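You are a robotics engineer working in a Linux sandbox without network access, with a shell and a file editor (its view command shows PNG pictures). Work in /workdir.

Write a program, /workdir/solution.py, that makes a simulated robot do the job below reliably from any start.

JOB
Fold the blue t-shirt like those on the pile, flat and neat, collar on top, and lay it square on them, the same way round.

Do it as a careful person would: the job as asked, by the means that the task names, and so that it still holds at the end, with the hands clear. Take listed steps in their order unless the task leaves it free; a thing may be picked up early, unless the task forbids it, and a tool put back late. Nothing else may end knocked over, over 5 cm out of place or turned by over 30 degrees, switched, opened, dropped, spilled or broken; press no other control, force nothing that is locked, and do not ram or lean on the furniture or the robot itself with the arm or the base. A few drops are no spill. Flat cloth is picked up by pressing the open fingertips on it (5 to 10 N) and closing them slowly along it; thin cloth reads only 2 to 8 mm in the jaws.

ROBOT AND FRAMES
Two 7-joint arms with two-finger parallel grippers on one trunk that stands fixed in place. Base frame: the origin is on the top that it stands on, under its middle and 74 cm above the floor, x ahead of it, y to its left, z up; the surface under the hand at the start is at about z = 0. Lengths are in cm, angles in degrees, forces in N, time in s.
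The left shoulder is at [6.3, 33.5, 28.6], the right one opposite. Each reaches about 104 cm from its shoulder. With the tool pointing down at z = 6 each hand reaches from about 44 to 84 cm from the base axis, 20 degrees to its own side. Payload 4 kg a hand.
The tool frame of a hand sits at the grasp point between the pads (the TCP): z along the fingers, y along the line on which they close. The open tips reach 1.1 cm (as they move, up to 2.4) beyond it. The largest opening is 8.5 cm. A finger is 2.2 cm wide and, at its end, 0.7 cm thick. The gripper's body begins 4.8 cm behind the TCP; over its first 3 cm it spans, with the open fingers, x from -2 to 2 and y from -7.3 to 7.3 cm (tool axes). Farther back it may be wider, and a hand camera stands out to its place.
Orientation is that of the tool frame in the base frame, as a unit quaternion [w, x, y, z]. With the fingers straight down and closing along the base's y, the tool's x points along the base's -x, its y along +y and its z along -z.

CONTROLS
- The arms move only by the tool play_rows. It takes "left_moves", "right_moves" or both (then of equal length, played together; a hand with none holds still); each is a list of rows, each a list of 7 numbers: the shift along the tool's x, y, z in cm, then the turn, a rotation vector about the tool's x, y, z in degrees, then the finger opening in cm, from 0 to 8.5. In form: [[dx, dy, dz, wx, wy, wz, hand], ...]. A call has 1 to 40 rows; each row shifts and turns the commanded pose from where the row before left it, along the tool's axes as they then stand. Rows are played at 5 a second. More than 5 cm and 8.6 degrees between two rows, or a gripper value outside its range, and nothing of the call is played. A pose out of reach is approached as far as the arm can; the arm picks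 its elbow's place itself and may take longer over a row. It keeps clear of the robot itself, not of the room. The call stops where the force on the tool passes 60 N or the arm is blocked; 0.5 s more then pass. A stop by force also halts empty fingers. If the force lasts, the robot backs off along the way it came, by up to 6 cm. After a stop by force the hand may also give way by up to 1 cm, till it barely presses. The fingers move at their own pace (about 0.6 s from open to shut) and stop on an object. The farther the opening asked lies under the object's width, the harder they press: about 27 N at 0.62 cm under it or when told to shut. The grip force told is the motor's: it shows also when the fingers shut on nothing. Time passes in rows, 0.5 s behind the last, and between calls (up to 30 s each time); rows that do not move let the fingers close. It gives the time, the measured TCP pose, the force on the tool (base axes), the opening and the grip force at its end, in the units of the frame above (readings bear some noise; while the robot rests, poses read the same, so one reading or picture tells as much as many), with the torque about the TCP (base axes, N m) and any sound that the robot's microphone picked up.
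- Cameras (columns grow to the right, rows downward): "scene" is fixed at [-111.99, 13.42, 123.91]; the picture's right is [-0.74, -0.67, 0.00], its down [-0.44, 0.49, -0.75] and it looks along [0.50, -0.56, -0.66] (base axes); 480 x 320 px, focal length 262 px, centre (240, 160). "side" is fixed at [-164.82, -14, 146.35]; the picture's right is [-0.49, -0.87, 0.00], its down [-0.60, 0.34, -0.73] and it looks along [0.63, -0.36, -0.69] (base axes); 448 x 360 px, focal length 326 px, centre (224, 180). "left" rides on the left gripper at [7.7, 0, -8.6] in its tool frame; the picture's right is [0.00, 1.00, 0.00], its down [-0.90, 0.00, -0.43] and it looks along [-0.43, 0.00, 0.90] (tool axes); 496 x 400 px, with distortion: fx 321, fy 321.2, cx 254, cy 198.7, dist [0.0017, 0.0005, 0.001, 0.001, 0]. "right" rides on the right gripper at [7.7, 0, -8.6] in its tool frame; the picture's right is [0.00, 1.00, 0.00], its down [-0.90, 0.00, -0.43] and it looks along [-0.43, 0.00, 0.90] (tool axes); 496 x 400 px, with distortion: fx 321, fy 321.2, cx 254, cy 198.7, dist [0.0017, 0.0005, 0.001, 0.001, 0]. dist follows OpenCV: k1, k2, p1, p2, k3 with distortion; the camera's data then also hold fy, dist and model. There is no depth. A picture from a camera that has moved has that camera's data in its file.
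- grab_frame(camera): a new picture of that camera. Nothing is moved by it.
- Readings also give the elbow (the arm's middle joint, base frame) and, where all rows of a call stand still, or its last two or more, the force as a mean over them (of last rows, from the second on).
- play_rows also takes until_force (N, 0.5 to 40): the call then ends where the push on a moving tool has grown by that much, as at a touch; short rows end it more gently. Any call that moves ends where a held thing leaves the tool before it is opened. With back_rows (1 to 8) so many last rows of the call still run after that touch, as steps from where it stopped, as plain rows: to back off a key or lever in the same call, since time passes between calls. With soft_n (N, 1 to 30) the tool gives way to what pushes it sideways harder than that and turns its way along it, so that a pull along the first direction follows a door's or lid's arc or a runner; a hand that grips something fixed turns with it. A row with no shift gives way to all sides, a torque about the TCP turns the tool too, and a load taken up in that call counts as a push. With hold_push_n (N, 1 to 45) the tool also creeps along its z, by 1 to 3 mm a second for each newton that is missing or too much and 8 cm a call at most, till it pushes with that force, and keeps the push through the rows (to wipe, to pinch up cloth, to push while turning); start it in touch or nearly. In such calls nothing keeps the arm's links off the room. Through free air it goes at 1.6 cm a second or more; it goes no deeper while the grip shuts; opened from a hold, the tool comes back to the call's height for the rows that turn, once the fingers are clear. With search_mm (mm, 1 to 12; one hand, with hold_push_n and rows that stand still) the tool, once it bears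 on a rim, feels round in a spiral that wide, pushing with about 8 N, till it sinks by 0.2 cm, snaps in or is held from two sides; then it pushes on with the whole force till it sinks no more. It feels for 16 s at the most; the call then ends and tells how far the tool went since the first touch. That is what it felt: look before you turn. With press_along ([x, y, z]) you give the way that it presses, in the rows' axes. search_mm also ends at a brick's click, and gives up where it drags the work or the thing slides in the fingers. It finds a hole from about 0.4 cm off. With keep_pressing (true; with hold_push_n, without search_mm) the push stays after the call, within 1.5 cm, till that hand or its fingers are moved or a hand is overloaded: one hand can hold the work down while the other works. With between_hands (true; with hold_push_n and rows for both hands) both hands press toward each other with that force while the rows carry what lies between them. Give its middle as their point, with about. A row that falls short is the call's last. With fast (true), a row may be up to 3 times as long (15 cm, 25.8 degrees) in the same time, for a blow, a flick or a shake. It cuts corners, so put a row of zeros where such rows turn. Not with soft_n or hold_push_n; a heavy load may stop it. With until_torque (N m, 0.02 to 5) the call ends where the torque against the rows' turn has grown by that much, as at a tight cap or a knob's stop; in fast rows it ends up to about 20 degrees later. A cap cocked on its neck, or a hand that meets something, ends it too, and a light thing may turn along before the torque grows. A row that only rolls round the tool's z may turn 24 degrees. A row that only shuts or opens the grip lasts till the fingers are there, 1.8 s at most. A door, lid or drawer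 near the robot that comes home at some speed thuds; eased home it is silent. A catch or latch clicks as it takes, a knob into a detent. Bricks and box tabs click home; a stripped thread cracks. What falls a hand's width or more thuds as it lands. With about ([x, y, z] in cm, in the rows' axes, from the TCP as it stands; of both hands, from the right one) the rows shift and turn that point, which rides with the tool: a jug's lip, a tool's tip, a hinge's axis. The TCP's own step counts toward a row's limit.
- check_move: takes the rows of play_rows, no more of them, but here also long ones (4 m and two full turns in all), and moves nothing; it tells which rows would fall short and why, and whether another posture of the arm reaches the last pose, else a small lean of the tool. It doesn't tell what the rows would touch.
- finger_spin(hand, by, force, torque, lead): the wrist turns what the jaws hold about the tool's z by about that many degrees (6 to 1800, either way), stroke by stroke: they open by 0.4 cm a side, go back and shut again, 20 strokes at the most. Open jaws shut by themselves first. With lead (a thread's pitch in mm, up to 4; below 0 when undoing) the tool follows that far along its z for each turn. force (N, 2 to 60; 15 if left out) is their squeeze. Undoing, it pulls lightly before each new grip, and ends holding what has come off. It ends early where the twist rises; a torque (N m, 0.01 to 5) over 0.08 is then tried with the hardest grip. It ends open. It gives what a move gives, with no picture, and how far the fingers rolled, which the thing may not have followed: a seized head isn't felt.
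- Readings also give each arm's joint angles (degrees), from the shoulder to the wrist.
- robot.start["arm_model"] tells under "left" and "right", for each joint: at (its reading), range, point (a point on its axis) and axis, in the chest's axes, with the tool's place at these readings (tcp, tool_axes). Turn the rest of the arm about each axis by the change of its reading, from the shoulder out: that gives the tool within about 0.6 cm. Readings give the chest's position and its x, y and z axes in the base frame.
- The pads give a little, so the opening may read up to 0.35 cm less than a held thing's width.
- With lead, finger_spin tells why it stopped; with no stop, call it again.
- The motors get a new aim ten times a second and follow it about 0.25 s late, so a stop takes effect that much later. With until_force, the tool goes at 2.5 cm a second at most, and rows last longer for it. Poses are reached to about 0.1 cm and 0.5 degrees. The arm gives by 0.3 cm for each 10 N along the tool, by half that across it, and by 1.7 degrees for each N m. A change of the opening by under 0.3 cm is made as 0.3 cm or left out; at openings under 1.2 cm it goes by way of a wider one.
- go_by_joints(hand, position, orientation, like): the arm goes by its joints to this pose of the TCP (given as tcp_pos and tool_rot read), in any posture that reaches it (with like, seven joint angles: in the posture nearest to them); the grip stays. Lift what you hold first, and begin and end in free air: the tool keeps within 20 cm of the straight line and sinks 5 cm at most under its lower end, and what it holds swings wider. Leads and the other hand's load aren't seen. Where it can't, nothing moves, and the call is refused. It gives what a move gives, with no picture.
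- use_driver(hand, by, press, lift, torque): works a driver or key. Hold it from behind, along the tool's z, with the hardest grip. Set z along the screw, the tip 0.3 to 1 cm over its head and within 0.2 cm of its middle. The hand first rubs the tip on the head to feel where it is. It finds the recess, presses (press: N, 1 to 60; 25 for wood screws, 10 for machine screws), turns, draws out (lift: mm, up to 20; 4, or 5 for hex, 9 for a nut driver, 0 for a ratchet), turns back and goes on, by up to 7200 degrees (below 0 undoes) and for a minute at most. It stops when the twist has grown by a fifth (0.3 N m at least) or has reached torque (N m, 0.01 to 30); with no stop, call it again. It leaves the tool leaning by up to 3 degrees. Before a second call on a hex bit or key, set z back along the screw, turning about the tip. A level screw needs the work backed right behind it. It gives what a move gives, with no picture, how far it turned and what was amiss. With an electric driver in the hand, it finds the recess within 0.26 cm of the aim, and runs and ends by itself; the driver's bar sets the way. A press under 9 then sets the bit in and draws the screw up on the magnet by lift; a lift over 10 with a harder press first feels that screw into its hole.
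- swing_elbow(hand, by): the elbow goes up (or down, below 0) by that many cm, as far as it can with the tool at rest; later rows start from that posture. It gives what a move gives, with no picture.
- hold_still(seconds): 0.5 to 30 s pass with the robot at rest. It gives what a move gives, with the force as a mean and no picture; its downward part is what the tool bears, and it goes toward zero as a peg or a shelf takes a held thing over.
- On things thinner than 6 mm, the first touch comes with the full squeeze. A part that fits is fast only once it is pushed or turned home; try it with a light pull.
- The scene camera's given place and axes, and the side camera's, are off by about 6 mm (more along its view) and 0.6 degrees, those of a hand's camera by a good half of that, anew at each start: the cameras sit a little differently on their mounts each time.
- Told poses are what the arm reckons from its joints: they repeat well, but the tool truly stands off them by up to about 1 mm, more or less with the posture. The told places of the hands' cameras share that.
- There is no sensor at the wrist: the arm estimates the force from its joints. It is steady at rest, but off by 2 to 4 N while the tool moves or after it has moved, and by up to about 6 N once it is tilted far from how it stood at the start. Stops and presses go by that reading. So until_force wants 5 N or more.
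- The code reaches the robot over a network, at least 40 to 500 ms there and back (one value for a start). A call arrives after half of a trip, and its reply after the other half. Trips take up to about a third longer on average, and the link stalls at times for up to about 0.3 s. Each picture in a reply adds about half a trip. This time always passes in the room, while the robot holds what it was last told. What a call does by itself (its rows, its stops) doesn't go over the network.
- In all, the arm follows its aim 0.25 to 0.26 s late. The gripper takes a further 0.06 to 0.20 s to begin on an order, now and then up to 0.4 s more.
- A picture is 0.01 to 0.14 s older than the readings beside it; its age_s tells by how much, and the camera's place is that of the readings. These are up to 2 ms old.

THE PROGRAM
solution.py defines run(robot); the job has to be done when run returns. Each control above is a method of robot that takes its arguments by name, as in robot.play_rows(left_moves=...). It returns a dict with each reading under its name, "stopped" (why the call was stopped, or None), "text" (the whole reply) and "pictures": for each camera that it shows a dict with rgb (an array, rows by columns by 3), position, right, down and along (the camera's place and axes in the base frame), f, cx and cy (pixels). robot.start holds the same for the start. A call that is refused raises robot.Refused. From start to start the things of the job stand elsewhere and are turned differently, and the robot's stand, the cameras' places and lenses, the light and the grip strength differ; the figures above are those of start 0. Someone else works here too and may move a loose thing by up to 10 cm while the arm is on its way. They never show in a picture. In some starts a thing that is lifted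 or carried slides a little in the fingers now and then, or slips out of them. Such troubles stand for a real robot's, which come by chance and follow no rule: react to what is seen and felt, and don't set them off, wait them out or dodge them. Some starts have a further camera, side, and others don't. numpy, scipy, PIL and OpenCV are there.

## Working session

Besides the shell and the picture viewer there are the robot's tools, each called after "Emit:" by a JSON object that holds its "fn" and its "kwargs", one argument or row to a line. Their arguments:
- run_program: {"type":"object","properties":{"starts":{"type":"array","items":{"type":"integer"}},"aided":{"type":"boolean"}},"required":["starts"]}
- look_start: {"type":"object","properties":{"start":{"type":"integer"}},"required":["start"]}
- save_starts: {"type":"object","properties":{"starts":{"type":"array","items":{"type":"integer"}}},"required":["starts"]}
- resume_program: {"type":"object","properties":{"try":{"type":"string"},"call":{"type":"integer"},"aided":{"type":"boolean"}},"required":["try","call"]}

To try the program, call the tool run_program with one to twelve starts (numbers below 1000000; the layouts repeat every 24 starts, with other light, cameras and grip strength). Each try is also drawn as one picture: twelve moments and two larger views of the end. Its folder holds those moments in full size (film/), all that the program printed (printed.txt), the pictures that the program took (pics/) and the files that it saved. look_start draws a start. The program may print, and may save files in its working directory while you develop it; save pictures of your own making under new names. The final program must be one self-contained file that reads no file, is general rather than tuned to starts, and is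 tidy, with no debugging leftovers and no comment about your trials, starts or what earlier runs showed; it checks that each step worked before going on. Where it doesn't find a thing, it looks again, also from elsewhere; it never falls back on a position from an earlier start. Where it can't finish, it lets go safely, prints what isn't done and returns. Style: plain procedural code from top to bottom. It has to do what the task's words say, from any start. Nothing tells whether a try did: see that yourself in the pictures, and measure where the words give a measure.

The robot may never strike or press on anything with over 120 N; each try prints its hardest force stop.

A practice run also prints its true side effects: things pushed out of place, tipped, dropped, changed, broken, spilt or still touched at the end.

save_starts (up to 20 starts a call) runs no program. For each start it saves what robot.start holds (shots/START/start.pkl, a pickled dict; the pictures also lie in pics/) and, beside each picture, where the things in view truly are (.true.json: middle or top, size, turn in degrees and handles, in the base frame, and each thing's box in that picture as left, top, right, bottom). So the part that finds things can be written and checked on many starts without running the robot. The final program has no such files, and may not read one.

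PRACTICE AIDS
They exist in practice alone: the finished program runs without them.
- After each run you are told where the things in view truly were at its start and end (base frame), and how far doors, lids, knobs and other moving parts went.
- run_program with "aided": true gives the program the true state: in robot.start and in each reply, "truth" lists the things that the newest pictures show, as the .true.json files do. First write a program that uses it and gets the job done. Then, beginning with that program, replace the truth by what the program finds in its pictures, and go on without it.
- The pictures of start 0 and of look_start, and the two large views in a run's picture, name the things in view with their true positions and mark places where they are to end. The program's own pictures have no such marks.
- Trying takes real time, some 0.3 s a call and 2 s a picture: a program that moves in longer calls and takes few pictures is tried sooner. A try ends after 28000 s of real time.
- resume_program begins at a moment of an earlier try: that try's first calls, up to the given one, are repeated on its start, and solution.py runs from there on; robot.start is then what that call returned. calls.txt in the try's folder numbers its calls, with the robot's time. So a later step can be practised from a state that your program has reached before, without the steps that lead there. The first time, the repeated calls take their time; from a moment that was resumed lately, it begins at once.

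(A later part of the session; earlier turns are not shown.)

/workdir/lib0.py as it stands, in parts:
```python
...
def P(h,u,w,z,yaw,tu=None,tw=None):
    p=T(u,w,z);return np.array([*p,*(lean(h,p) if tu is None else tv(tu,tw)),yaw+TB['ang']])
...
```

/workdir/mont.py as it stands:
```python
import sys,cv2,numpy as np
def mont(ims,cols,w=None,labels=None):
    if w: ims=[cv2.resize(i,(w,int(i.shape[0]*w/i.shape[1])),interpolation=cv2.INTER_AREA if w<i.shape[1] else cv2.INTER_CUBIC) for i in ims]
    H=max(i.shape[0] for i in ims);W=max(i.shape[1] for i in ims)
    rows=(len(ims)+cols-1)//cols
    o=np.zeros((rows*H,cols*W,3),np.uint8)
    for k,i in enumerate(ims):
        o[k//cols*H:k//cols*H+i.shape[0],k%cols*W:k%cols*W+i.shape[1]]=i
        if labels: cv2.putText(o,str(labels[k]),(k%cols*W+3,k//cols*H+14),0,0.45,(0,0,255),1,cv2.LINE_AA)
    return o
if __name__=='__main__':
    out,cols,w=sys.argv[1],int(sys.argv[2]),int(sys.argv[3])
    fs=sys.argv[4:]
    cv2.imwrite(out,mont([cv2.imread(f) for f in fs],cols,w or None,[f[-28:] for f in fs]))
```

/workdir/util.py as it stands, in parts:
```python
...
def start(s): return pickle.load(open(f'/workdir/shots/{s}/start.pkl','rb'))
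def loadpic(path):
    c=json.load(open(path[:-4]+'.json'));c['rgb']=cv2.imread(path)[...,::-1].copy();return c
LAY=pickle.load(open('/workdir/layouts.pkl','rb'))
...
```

View /workdir/v/a.png

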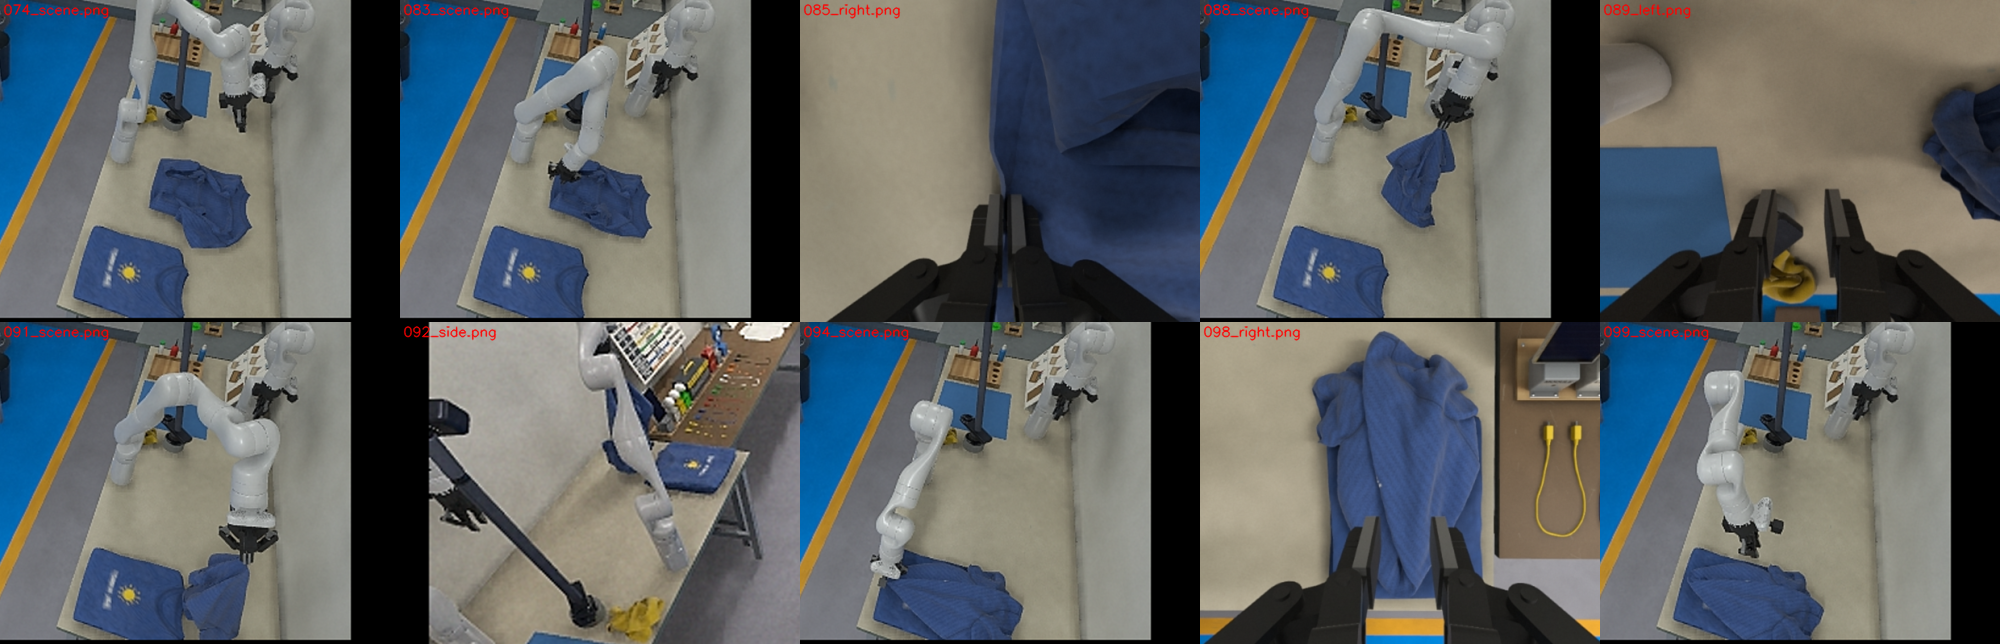

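```bash
cd /workdir
cat > core.py <<'E'
"""Fold the crumpled blue t-shirt and lay it on the pile of folded ones."""
import cv2
import numpy as np
from scipy.spatial.transform import Rotation

HANDS = ("left", "right")
SHOULDER = {"left": np.array([6.0, 33.0, 28.6]), "right": np.array([6.0, -33.0, 28.6])}
UPPER_ARM, FOREARM, HAND_LENGTH = 42.1, 31.4, 31.0
CAMERA_IN_TOOL = np.array([7.7, 0.0, -8.6])
TIP = 2.35          # shut fingertips beyond the TCP
PX = 5.0            # pixels per cm in top views

state = {}


class Trouble(Exception):
    """A step did not work."""


def unit(v):
    v = np.asarray(v, float)
    return v / max(np.linalg.norm(v), 1e-9)


def heading(v):
    return np.degrees(np.arctan2(v[1], v[0]))


def direction(degrees):
    return np.array([np.cos(np.radians(degrees)), np.sin(np.radians(degrees))])


def left_of(v):
    return np.array([-v[1], v[0]])


def wrap(degrees):
    return (degrees + 180.0) % 360.0 - 180.0


# ---------------------------------------------------------------- seeing

def project(cam, points):
    d = np.asarray(points, float) - np.asarray(cam["position"])
    depth = d @ np.asarray(cam["along"])
    safe = np.maximum(depth, 1e-3)
    x, y = d @ np.asarray(cam["right"]) / safe, d @ np.asarray(cam["down"]) / safe
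    if cam.get("dist") is not None:
        k1, k2, p1, p2, k3 = cam["dist"]
        r = np.minimum(x * x + y * y, 2.0)
        g = 1 + k1 * r + k2 * r * r + k3 * r ** 3
        x, y = (x * g + 2 * p1 * x * y + p2 * (r + 2 * x * x),
                y * g + p1 * (r + 2 * y * y) + 2 * p2 * x * y)
    uv = np.stack([cam["cx"] + cam["f"] * x, cam["cy"] + cam.get("fy", cam["f"]) * y], -1)
    uv[depth < 1] = -1000
    return uv


def to_plane(cam, u, v, z):
    rays = (np.outer((u - cam["cx"]) / cam["f"], cam["right"])
            + np.outer((v - cam["cy"]) / cam.get("fy", cam["f"]), cam["down"]) + cam["along"])
    reach = (z - cam["position"][2]) / np.minimum(rays[:, 2:], -1e-3)
    return (np.asarray(cam["position"]) + rays * reach)[:, :2]


def colours(rgb):
    """Masks of the blue cloth and of the yellow print."""
    r, g, b = cv2.split(cv2.GaussianBlur(rgb.astype(np.float32), (0, 0), 0.8))
    blue = (b - r > 0.16 * (b + r) + 3) & (b > g * 1.12)
    yellow = (r - b > 0.3 * (r + b)) & (g > 0.7 * r) & (r > 90)
    return blue, yellow


def clear_of_fingers(cam):
    """Mask of the part of a picture that the hand's own fingers leave free."""
    height, width = cam["rgb"].shape[:2]
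    free = np.ones((height, width), np.uint8)
    free[:2] = free[-2:] = 0
    free[:, :2] = free[:, -2:] = 0
    if cam.get("dist") is not None:
        dark = cv2.GaussianBlur(cam["rgb"], (0, 0), 1.5).astype(int)
        dark = (dark.max(2) < 75) & (dark[..., 2] - dark[..., 0] < 10)
        dark[:int(cam["cy"])] = False
        count, labels, stats, _ = cv2.connectedComponentsWithStats(
            cv2.morphologyEx(dark.astype(np.uint8), cv2.MORPH_CLOSE, np.ones((9, 9), np.uint8)))
        for i in range(1, count):
            if stats[i, cv2.CC_STAT_TOP] + stats[i, cv2.CC_STAT_HEIGHT] > height - 5:
                free[cv2.dilate((labels == i).astype(np.uint8), np.ones((21, 21), np.uint8)) > 0] = 0
    return free


def top_view(cams, middle, half, z):
    """The plane at height z as seen from above; rows run along the base's x, columns along its y."""
    steps = (np.arange(int(2 * half * PX)) + 0.5) / PX - half
    x, y = np.meshgrid(middle[0] + steps, middle[1] + steps, indexing="ij")
    points = np.stack([x, y, np.full_like(x, z)], -1)
    rgb, best = np.zeros(x.shape + (3,), np.uint8), np.zeros(x.shape)
    for cam in cams:
        uv = project(cam, points).astype(np.float32)
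        free = cv2.remap(clear_of_fingers(cam), uv[..., 0], uv[..., 1], cv2.INTER_NEAREST)
        steep = free * (cam["position"][2] - z) / np.linalg.norm(points - cam["position"], axis=-1)
        take = steep > best
        rgb[take] = cv2.remap(cam["rgb"], uv[..., 0], uv[..., 1], cv2.INTER_LINEAR)[take]
        best = np.maximum(best, steep)
    blue, yellow = colours(rgb)
    seen = best > 0
    return {"rgb": rgb, "seen": seen, "blue": blue & seen, "yellow": yellow & seen,
            "xy": points[..., :2], "origin": points[0, 0, :2]}


def at(view, layer, xy):
    index = np.rint((np.asarray(xy) - view["origin"]) * PX).astype(int)
    index = np.clip(index, 0, layer.shape[0] - 1)
    return layer[index[..., 0], index[..., 1]]


def disc(radius):
    size = 2 * int(round(radius * PX)) + 1
    return cv2.getStructuringElement(cv2.MORPH_ELLIPSE, (size, size))


def blobs(mask, least_area):
    """Filled connected pieces of a mask, the largest first."""
    contours, _ = cv2.findContours(mask.astype(np.uint8), cv2.RETR_EXTERNAL, cv2.CHAIN_APPROX_NONE)
    found = []
    for contour in sorted(contours, key=cv2.contourArea, reverse=True):
        if cv2.contourArea(contour) >= least_area * PX * PX:
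            found.append(cv2.drawContours(np.zeros(mask.shape, np.uint8), [contour], -1, 1, -1) > 0)
    return found


def outline(view, mask, spacing=0.25):
    """A blob's rim as evenly spaced points, counter-clockwise, and which of them are truly its rim."""
    contours, _ = cv2.findContours(mask.astype(np.uint8), cv2.RETR_EXTERNAL, cv2.CHAIN_APPROX_NONE)
    rim = max(contours, key=cv2.contourArea)[:, 0, ::-1] / PX + view["origin"]
    rim = (np.roll(rim, 1, 0) + rim + np.roll(rim, -1, 0)) / 3
    if np.sum(rim[:, 0] * np.roll(rim[:, 1], -1) - rim[:, 1] * np.roll(rim[:, 0], -1)) < 0:
        rim = rim[::-1]
    closed = np.vstack([rim, rim[:1]])
    length = np.r_[0, np.cumsum(np.linalg.norm(np.diff(closed, axis=0), axis=1))]
    marks = np.arange(0, length[-1], spacing)
    rim = np.c_[np.interp(marks, length, closed[:, 0]), np.interp(marks, length, closed[:, 1])]
    inner = cv2.erode(view["seen"].astype(np.uint8), disc(0.6), borderValue=0)
    return rim, at(view, inner, rim) > 0


def fit_line(points):
    middle = points.mean(0)
    _, spread, axes = np.linalg.svd(points - middle, full_matrices=False)
    along = axes[0] * np.sign(axes[0] @ (points[-1] - points[0]) + 1e-9)
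    return middle, along, spread[1] / np.sqrt(len(points))


def square_corners(rim, real, arm=7.0, slack=16.0, rough=0.16):
    """Convex corners of about a right angle with two straight edges."""
    n, k = len(rim), int(arm / 0.25)
    back, ahead = np.roll(rim, k, 0) - rim, np.roll(rim, -k, 0) - rim
    angle = np.degrees(np.arctan2(ahead[:, 0] * back[:, 1] - ahead[:, 1] * back[:, 0],
                                  (ahead * back).sum(1))) % 360
    found = []
    for i in np.nonzero(angle < 125)[0]:
        near = np.arange(i - k, i + k + 1) % n
        if angle[i] > angle[near[k // 2:-(k // 2)]].min() or not real[near].all():
            continue
        p, a, rough_a = fit_line(rim[near[k - 3::-1]])
        q, b, rough_b = fit_line(rim[near[k + 3:]])
        spread = np.degrees(np.arccos(np.clip(a @ b, -1, 1)))
        if abs(spread - 90) < slack and max(rough_a, rough_b) < rough:
            tip = p + a * np.linalg.solve(np.c_[a, -b], q - p)[0]
            found.append({"tip": tip, "back": a, "ahead": b, "index": i,
                          "flaw": abs(spread - 90) / slack + (rough_a + rough_b) / rough})
    return found


def find_wall(cams):
    """The wall's foot: a thin dark line with plain, light surfaces on both sides."""
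    points, weights = [], []
    for cam in cams:
        rgb = cv2.GaussianBlur(cam["rgb"].astype(np.float32), (0, 0), 1.2)
        grey = rgb.mean(2)
        closed = cv2.morphologyEx(grey, cv2.MORPH_CLOSE, np.ones((15, 15), np.uint8))
        plain = ((rgb.max(2) - rgb.min(2) < 0.36 * rgb.max(2)) & (closed > 0.6 * np.median(grey))
                 & (rgb[..., 2] < 1.1 * rgb[..., 0]))
        plain = cv2.erode(plain.astype(np.uint8) & clear_of_fingers(cam), np.ones((21, 21), np.uint8))
        depth = 1 - grey / np.maximum(closed, 1)
        v, u = np.nonzero((depth > 0.06) & (plain > 0))
        points.append(to_plane(cam, u, v, 0.0))
        weights.append(np.minimum(depth[v, u], 0.25))
    points, weights = np.vstack(points), np.concatenate(weights)
    best = (0.0, 0.0, 0.0)
    for angle in np.arange(-90, 90, 0.5):
        votes, edges = np.histogram(points @ direction(angle), np.arange(20, 110, 0.25), weights=weights)
        votes = np.convolve(votes, np.ones(3), "same")
        if votes.max() > best[0]:
            best = (votes.max(), angle, edges[votes.argmax()] + 0.125)
    return (direction(best[1]), best[2]) if best[0] > 25 else None
E
cat > t1.py <<'E'
from util import *
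from core import *
for s in range(28):
    d=start(s);P=d['pictures'];w=find_wall([P['left'],P['right']]);w2=find_wall([P['left']])
    print(s,w and (heading(w[0]).round(1),w[1]),w2 and (heading(w2[0]).round(1),w2[1]),LAY[s%24]['a'],round(LAY[s%24]['D'],1))
c=loadpic('runs/003_start0/pics/002_right.png');c['position']=np.array(c['position'])
for f in ['002','004']:
    c=loadpic(f'runs/003_start0/pics/{f}_right.png');c['position']=np.array(c['position'])
    v=top_view([c],(30,-25),45,0.2)
    for b in blobs(v['blue'],100):
        rim,real=outline(v,b)
        print(f,b.sum()/25,[(k['tip'].round(1),round(k['flaw'],2),k['index']/4) for k in square_corners(rim,real)],len(rim)/4)
E
python3 t1.py
```

```text
0 (np.float64(45.0), np.float64(44.875)) (np.float64(44.5), np.float64(45.125)) 44.5 45.2
1 (np.float64(-0.5), np.float64(65.125)) (np.float64(0.0), np.float64(65.125)) -0.5 65.2
2 (np.float64(45.0), np.float64(44.625)) (np.float64(45.0), np.float64(44.625)) 45.0 44.7
3 (np.float64(0.0), np.float64(64.875)) (np.float64(0.0), np.float64(64.875)) -0.25 65.1
4 (np.float64(45.5), np.float64(45.125)) (np.float64(45.5), np.float64(45.125)) 45.25 45.3
5 (np.float64(45.0), np.float64(44.125)) (np.float64(45.0), np.float64(44.125)) 45.0 44.2
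6 (np.float64(45.0), np.float64(45.375)) (np.float64(45.0), np.float64(45.375)) 45.25 45.1
7 (np.float64(44.5), np.float64(44.875)) (np.float64(44.5), np.float64(44.875)) 44.75 44.9
8 (np.float64(0.0), np.float64(64.625)) (np.float64(0.0), np.float64(64.625)) 0.0 64.5
9 (np.float64(45.0), np.float64(44.375)) (np.float64(45.0), np.float64(44.375)) 45.25 44.1
10 (np.float64(0.0), np.float64(65.125)) (np.float64(0.0), np.float64(65.125)) -0.25 65.2
11 (np.float64(44.5), np.float64(45.375)) (np.float64(44.5), np.float64(45.375)) 44.75 45.1
12 (np.float64(45.0), np.float64(44.375)) (np.float64(45.0), np.float64(44.375)) 45.25 44.4
13 (np.float64(45.0), np.float64(44.625)) (np.float64(45.0), np.float64(44.625)) 45.0 44.7
14 (np.float64(45.0), np.float64(44.875)) (np.float64(45.0), np.float64(44.875)) 45.25 44.8
15 (np.float64(0.5), np.float64(64.125)) (np.float64(-0.5), np.float64(64.125)) 0.0 64.5
16 (np.float64(45.0), np.float64(45.375)) (np.float64(45.0), np.float64(45.375)) 45.0 45.4
17 (np.float64(0.0), np.float64(64.875)) (np.float64(0.0), np.float64(64.875)) 0.0 64.9
18 (np.float64(45.0), np.float64(44.375)) (np.float64(45.0), np.float64(44.375)) 45.0 44.3
19 (np.float64(44.5), np.float64(44.875)) (np.float64(44.5), np.float64(44.875)) 44.75 44.6
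20 (np.float64(0.5), np.float64(64.125)) (np.float64(0.5), np.float64(63.875)) 0.5 64.2
21 (np.float64(0.5), np.float64(64.625)) (np.float64(0.0), np.float64(64.625)) 0.5 64.8
22 (np.float64(44.5), np.float64(44.875)) (np.float64(44.5), np.float64(44.875)) 44.75 44.6
23 (np.float64(45.5), np.float64(44.375)) (np.float64(45.5), np.float64(44.375)) 45.25 44.6
24 (np.float64(45.0), np.float64(44.625)) (np.float64(45.0), np.float64(44.625)) 44.5 45.2
25 (np.float64(0.5), np.float64(64.875)) (np.float64(0.5), np.float64(64.875)) -0.5 65.2
26 (np.float64(45.0), np.float64(44.875)) (np.float64(45.0), np.float64(44.875)) 45.0 44.7
27 (np.float64(-0.5), np.float64(65.375)) (np.float64(0.0), np.float64(65.375)) -0.25 65.1
002 875.88 [(array([ 15.2, -38.1]), np.float64(1.62), np.float64(21.25)), (array([ 40.2, -40. ]), np.float64(0.62), np.float64(46.5)), (array([ 12.5, -16.5]), np.float64(0.51), np.float64(124.5))] 125.25
002 755.56 [] 146.25
004 837.44 [(array([ 15.2, -38.5]), np.float64(1.74), np.float64(21.5)), (array([ 12.5, -16.6]), np.float64(0.48), np.float64(138.5))] 139.5
```

```bash
cd /workdir; ls; cat lib0.py
```

```text
core.py
layouts.pkl
lib0.py
mont.py
orth.py
pics
runs
shots
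show.py
solution.py
start0
t1.py
util.py
v
walltest.py
import time, pickle
import numpy as np, cv2
from scipy.spatial.transform import Rotation as Rot
S = {};TB={}
SH={'left':np.array([6.,33.,28.6]),'right':np.array([6.,-33.,28.6])}
HS=('left','right')
# pose = [x,y,z, tilt_x, tilt_y, yaw]  (tilt = horizontal direction in which the fingers lean, degrees)
def rot(q): return Rot.from_rotvec([q[4],-q[3],0],degrees=True)*Rot.from_euler('z',q[5],degrees=True)*Rot.from_euler('y',180,degrees=True)
def upd(r):
    for h in HS:
        if h+'_tcp_pos' in r:
            q=r[h+'_tool_rot'];R=Rot.from_quat([q[1],q[2],q[3],q[0]]);z=R.apply([0,0,1]);p=np.array(r[h+'_tcp_pos'],float)
            t=z[:2]/max(np.hypot(*z[:2]),1e-9)*np.degrees(np.arccos(np.clip(-z[2],-1,1)))
            x=(Rot.from_rotvec([t[1],-t[0],0],degrees=True).inv()*R).apply([-1,0,0]);yaw=np.degrees(np.arctan2(x[1],x[0]))
            W=p-31*z-SH[h];q7=r[h+'_joint angles'][6]
            est=np.degrees(np.arctan2(W[1],W[0]))+180+(q7 if h=='right' else -q7)
            S[h]=np.array([*p,*t,yaw+360*round((est-yaw)/360)])
    if 't' in r: S['last']=r
    return r
def init(robot):
    S['robot']=robot; upd(robot.start); S['t0']=time.time()
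    S['open']={h:(0.0 if robot.start[h+'_opening']<2 else min(8.5,robot.start[h+'_opening'])) for h in HS}
def table(ang,D,pile):
    n=np.array([np.cos(np.radians(ang)),np.sin(np.radians(ang)),0]);t=np.array([-n[1],n[0],0])
    TB.update(n=n,t=t,D=D,u0=np.array([*pile[:2],0])@t,ang=ang)
def T(u,w,z): return TB['t']*(u+TB['u0'])+TB['n']*(TB['D']-w)+[0,0,z]
def UW(p): p=np.array(p,float)[:3];return np.array([p@TB['t']-TB['u0'],TB['D']-p@TB['n'],p[2]]).round(1).tolist()
def log(tag,r=None,j=False):
    r=r or S['last']
    print(f"[{time.time()-S['t0']:.0f}s t={r.get('t')}] {tag}",r['stopped'] or '',*[f"{h[0]}:{UW(r[h+'_tcp_pos'])} Fz{r[h+'_ft_force'][2]} o{r[h+'_opening']}" for h in HS if h+'_tcp_pos' in r],*[f'{k}: {v}' for k,v in r.items() if 'reach' in k or 'sound' in k or 'short' in k],flush=True)
    if j: print('   J',*[f"{np.round(r[h+'_joint angles']).astype(int).tolist()} E{np.round(UW(r[h+'_elbow'])).astype(int).tolist()}" for h in HS])
def rows_for(h,poses,opens):
    p=S[h];out=[]
    for q,o in zip(poses,opens):
        R=rot(p);out.append([*map(float,R.inv().apply(q[:3]-p[:3])),*map(float,(R.inv()*rot(q)).as_rotvec(degrees=True)),float(o)]);p=q
    return out
def play(paths,opens=None,**kw):
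    n=len(next(iter(paths.values())))
    for i in range(0,n,40):
        a={}
        for h,ps in paths.items():
            o=(opens or {}).get(h,S['open'][h]); o=[o]*n if np.isscalar(o) else o
            a[h+'_moves']=rows_for(h,ps[i:i+40],o[i:i+40]); S['open'][h]=o[min(n,i+40)-1]
        r=upd(S['robot'].play_rows(**a,**kw))
        if r['stopped'] and 'until_force' not in kw: log('STOP',j=True);raise RuntimeError(r['stopped'])
    return r
def path(ways,step=4.5,turn=7.8):
    hs=list(ways);cur={h:S[h] for h in hs};out={h:[] for h in hs}
    for k in range(len(ways[hs[0]])):
        tg={h:np.array(ways[h][k],float) for h in hs}
        n=max(1,*[int(np.ceil(max(np.linalg.norm((tg[h]-cur[h])[:3])/step,(np.linalg.norm((tg[h]-cur[h])[3:5])*.5+np.linalg.norm((tg[h]-cur[h])[3:]))/turn))) for h in hs])
        for h in hs: out[h]+=[cur[h]+(tg[h]-cur[h])*i/n for i in range(1,n+1)]
        cur=tg
    return out
def go(step=4.5,opens=None,fast=False,**ways):
    r=play(path(ways,step*(3 if fast else 1),7.8*(3 if fast else 1)),opens,**({'fast':True} if fast else {}));log('go',j=True);return r
def grab(c):
    r=S['robot'].grab_frame(camera=c)
    for t in r.get('truth',[]):
        if t['name']=='blue t-shirt':
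            s=f"   own {[UW(c) for c in t['own_corners']]} neck {UW(t['neck'])} open {t['lies_open']} top {t['top_z']}"
            if s!=S.get('tr'): print(s);S['tr']=s
    return r['pictures'][c]
def segd(a,b):
    d=(b-a)[:,:2];t=np.clip(-(a[:,:2]*d).sum(1)/np.maximum((d*d).sum(1),1e-6),0,1)
    return np.linalg.norm(a[:,:2]+t[:,None]*d,axis=1)
def lean(h,p,pref=None):
    th,az=np.meshgrid(np.radians(np.arange(0,101,2.5)),np.radians(np.arange(0,360,5)));th=th.ravel();az=az.ravel()
    z=np.c_[np.sin(th)*np.cos(az),np.sin(th)*np.sin(az),-np.cos(th)]
    W=p-31*z;v=W-SH[h];d=np.linalg.norm(v,axis=1);e=v/d[:,None];dc=np.clip(d,11,73.4)
    a=(42.1**2-31.4**2+dc**2)/(2*dc);up=np.array([0,0,1.])-e*e[:,2:];up/=np.maximum(np.linalg.norm(up,axis=1),1e-6)[:,None]
    E=SH[h]+e*a[:,None]+up*np.sqrt(np.maximum(42.1**2-a*a,0))[:,None]
    f=(W-E)/np.linalg.norm(W-E,axis=1)[:,None];q6=np.degrees(np.arccos(np.clip((f*z).sum(1),-1,1)))
    m=lambda x:np.maximum(x,0)**2
    c=(np.degrees(th)/10)**2*.3+4*m(d-69)+4*m(27-d)+.3*m(q6-105)+m(12-np.hypot(v[:,0],v[:,1]))*.5
    for X,r in ((W,10),(E,10),(p-14*z,9)): c+=3*m(r-(TB['D']-X@TB['n']))
    P=np.tile(p,(len(z),1))
    c+=2*m(12-segd(E,W))+2*m(12-segd(W,P-8*z))
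    i=c.argmin()
    return np.degrees(th[i])*np.array([np.cos(az[i]),np.sin(az[i])])
def tv(tu,tw): return (TB['t']*tu-TB['n']*tw)[:2]
def P(h,u,w,z,yaw,tu=None,tw=None):
    p=T(u,w,z);return np.array([*p,*(lean(h,p) if tu is None else tv(tu,tw)),yaw+TB['ang']])
def both(ways,yl=None,yr=None,**k):
    f=lambda h,a,y:P(h,*a,y) if len(a)==3 else P(h,*a)
    return go(left=[f('left',a,yl) for a,b in ways],right=[f('right',b,yr) for a,b in ways],**k)
def one(h,ways,y=None,**k): return go(**{h:[P(h,*a,y) if len(a)==3 else P(h,*a) for a in ways]},**k)
def hold(s):
    r=upd(S['robot'].hold_still(seconds=s));log('hold')
def look(h,u,w,z,yaw,tilt=25):
    y=np.radians(yaw+TB['ang']);q=np.array([0,0,0,-tilt*np.cos(y),-tilt*np.sin(y),yaw+TB['ang']])
    q[:3]=T(u,w,z)-rot(q).apply([7.7,0,-8.6]);return q
def pinch2(hs,o0=4.0,force=7):
    r=upd(S['robot'].play_rows(**{h+'_moves':[[0,0,0,0,0,0,o0]]*3 for h in hs},hold_push_n=force));log('press')
    r=upd(S['robot'].play_rows(**{h+'_moves':[[0,0,0,0,0,0,o] for o in np.arange(o0-.9,1.2,-.9).tolist()+[0]] for h in hs},hold_push_n=force));log('pinch')
    for h in hs:S['open'][h]=0
def release(hs,o=2.5):
    play({h:[S[h]] for h in hs},{h:o for h in hs});log('release')
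def arc(a,b,hk=0.8,n=6,z0=2.6,z1=4.0):
    a=np.array(a,float);b=np.array(b,float);r=np.linalg.norm(b-a)/2;out=[]
    for t in np.linspace(0,np.pi,n+1)[1:]:
        p=a+(b-a)*(1-np.cos(t))/2;out.append((*p,z0+(z1-z0)*t/np.pi+hk*r*np.sin(t)))
    return out
def qpinch(hs,o0=4.0,dz=0.0,n=5):
    paths={};opens={}
    for h in hs:
        q=S[h].copy();th=np.radians(np.hypot(*q[3:5]));zt=2.35*np.cos(th)+1.0*np.sin(th)+dz
        ax=rot(q).apply([0,0,1]);ps=[]
        for z in [zt+.3,zt-.1,zt-.12]+list(np.linspace(zt-.1,zt+.05,n))+[zt+.07,zt+.09]:
            p=q.copy();p[2]=z;ps.append(p)
        paths[h]=ps;opens[h]=[o0]*3+list(np.linspace(o0,0,n+1)[1:])+[0,0]
    play(paths,opens);log('qpinch')
def byjoints(h,q,like=None):
    x=rot(q).as_quat();r=upd(S['robot'].go_by_joints(hand=h,position=list(map(float,q[:3])),orientation=[x[3],x[0],x[1],x[2]],**({'like':like} if like else {})));log('joints',j=True)
```

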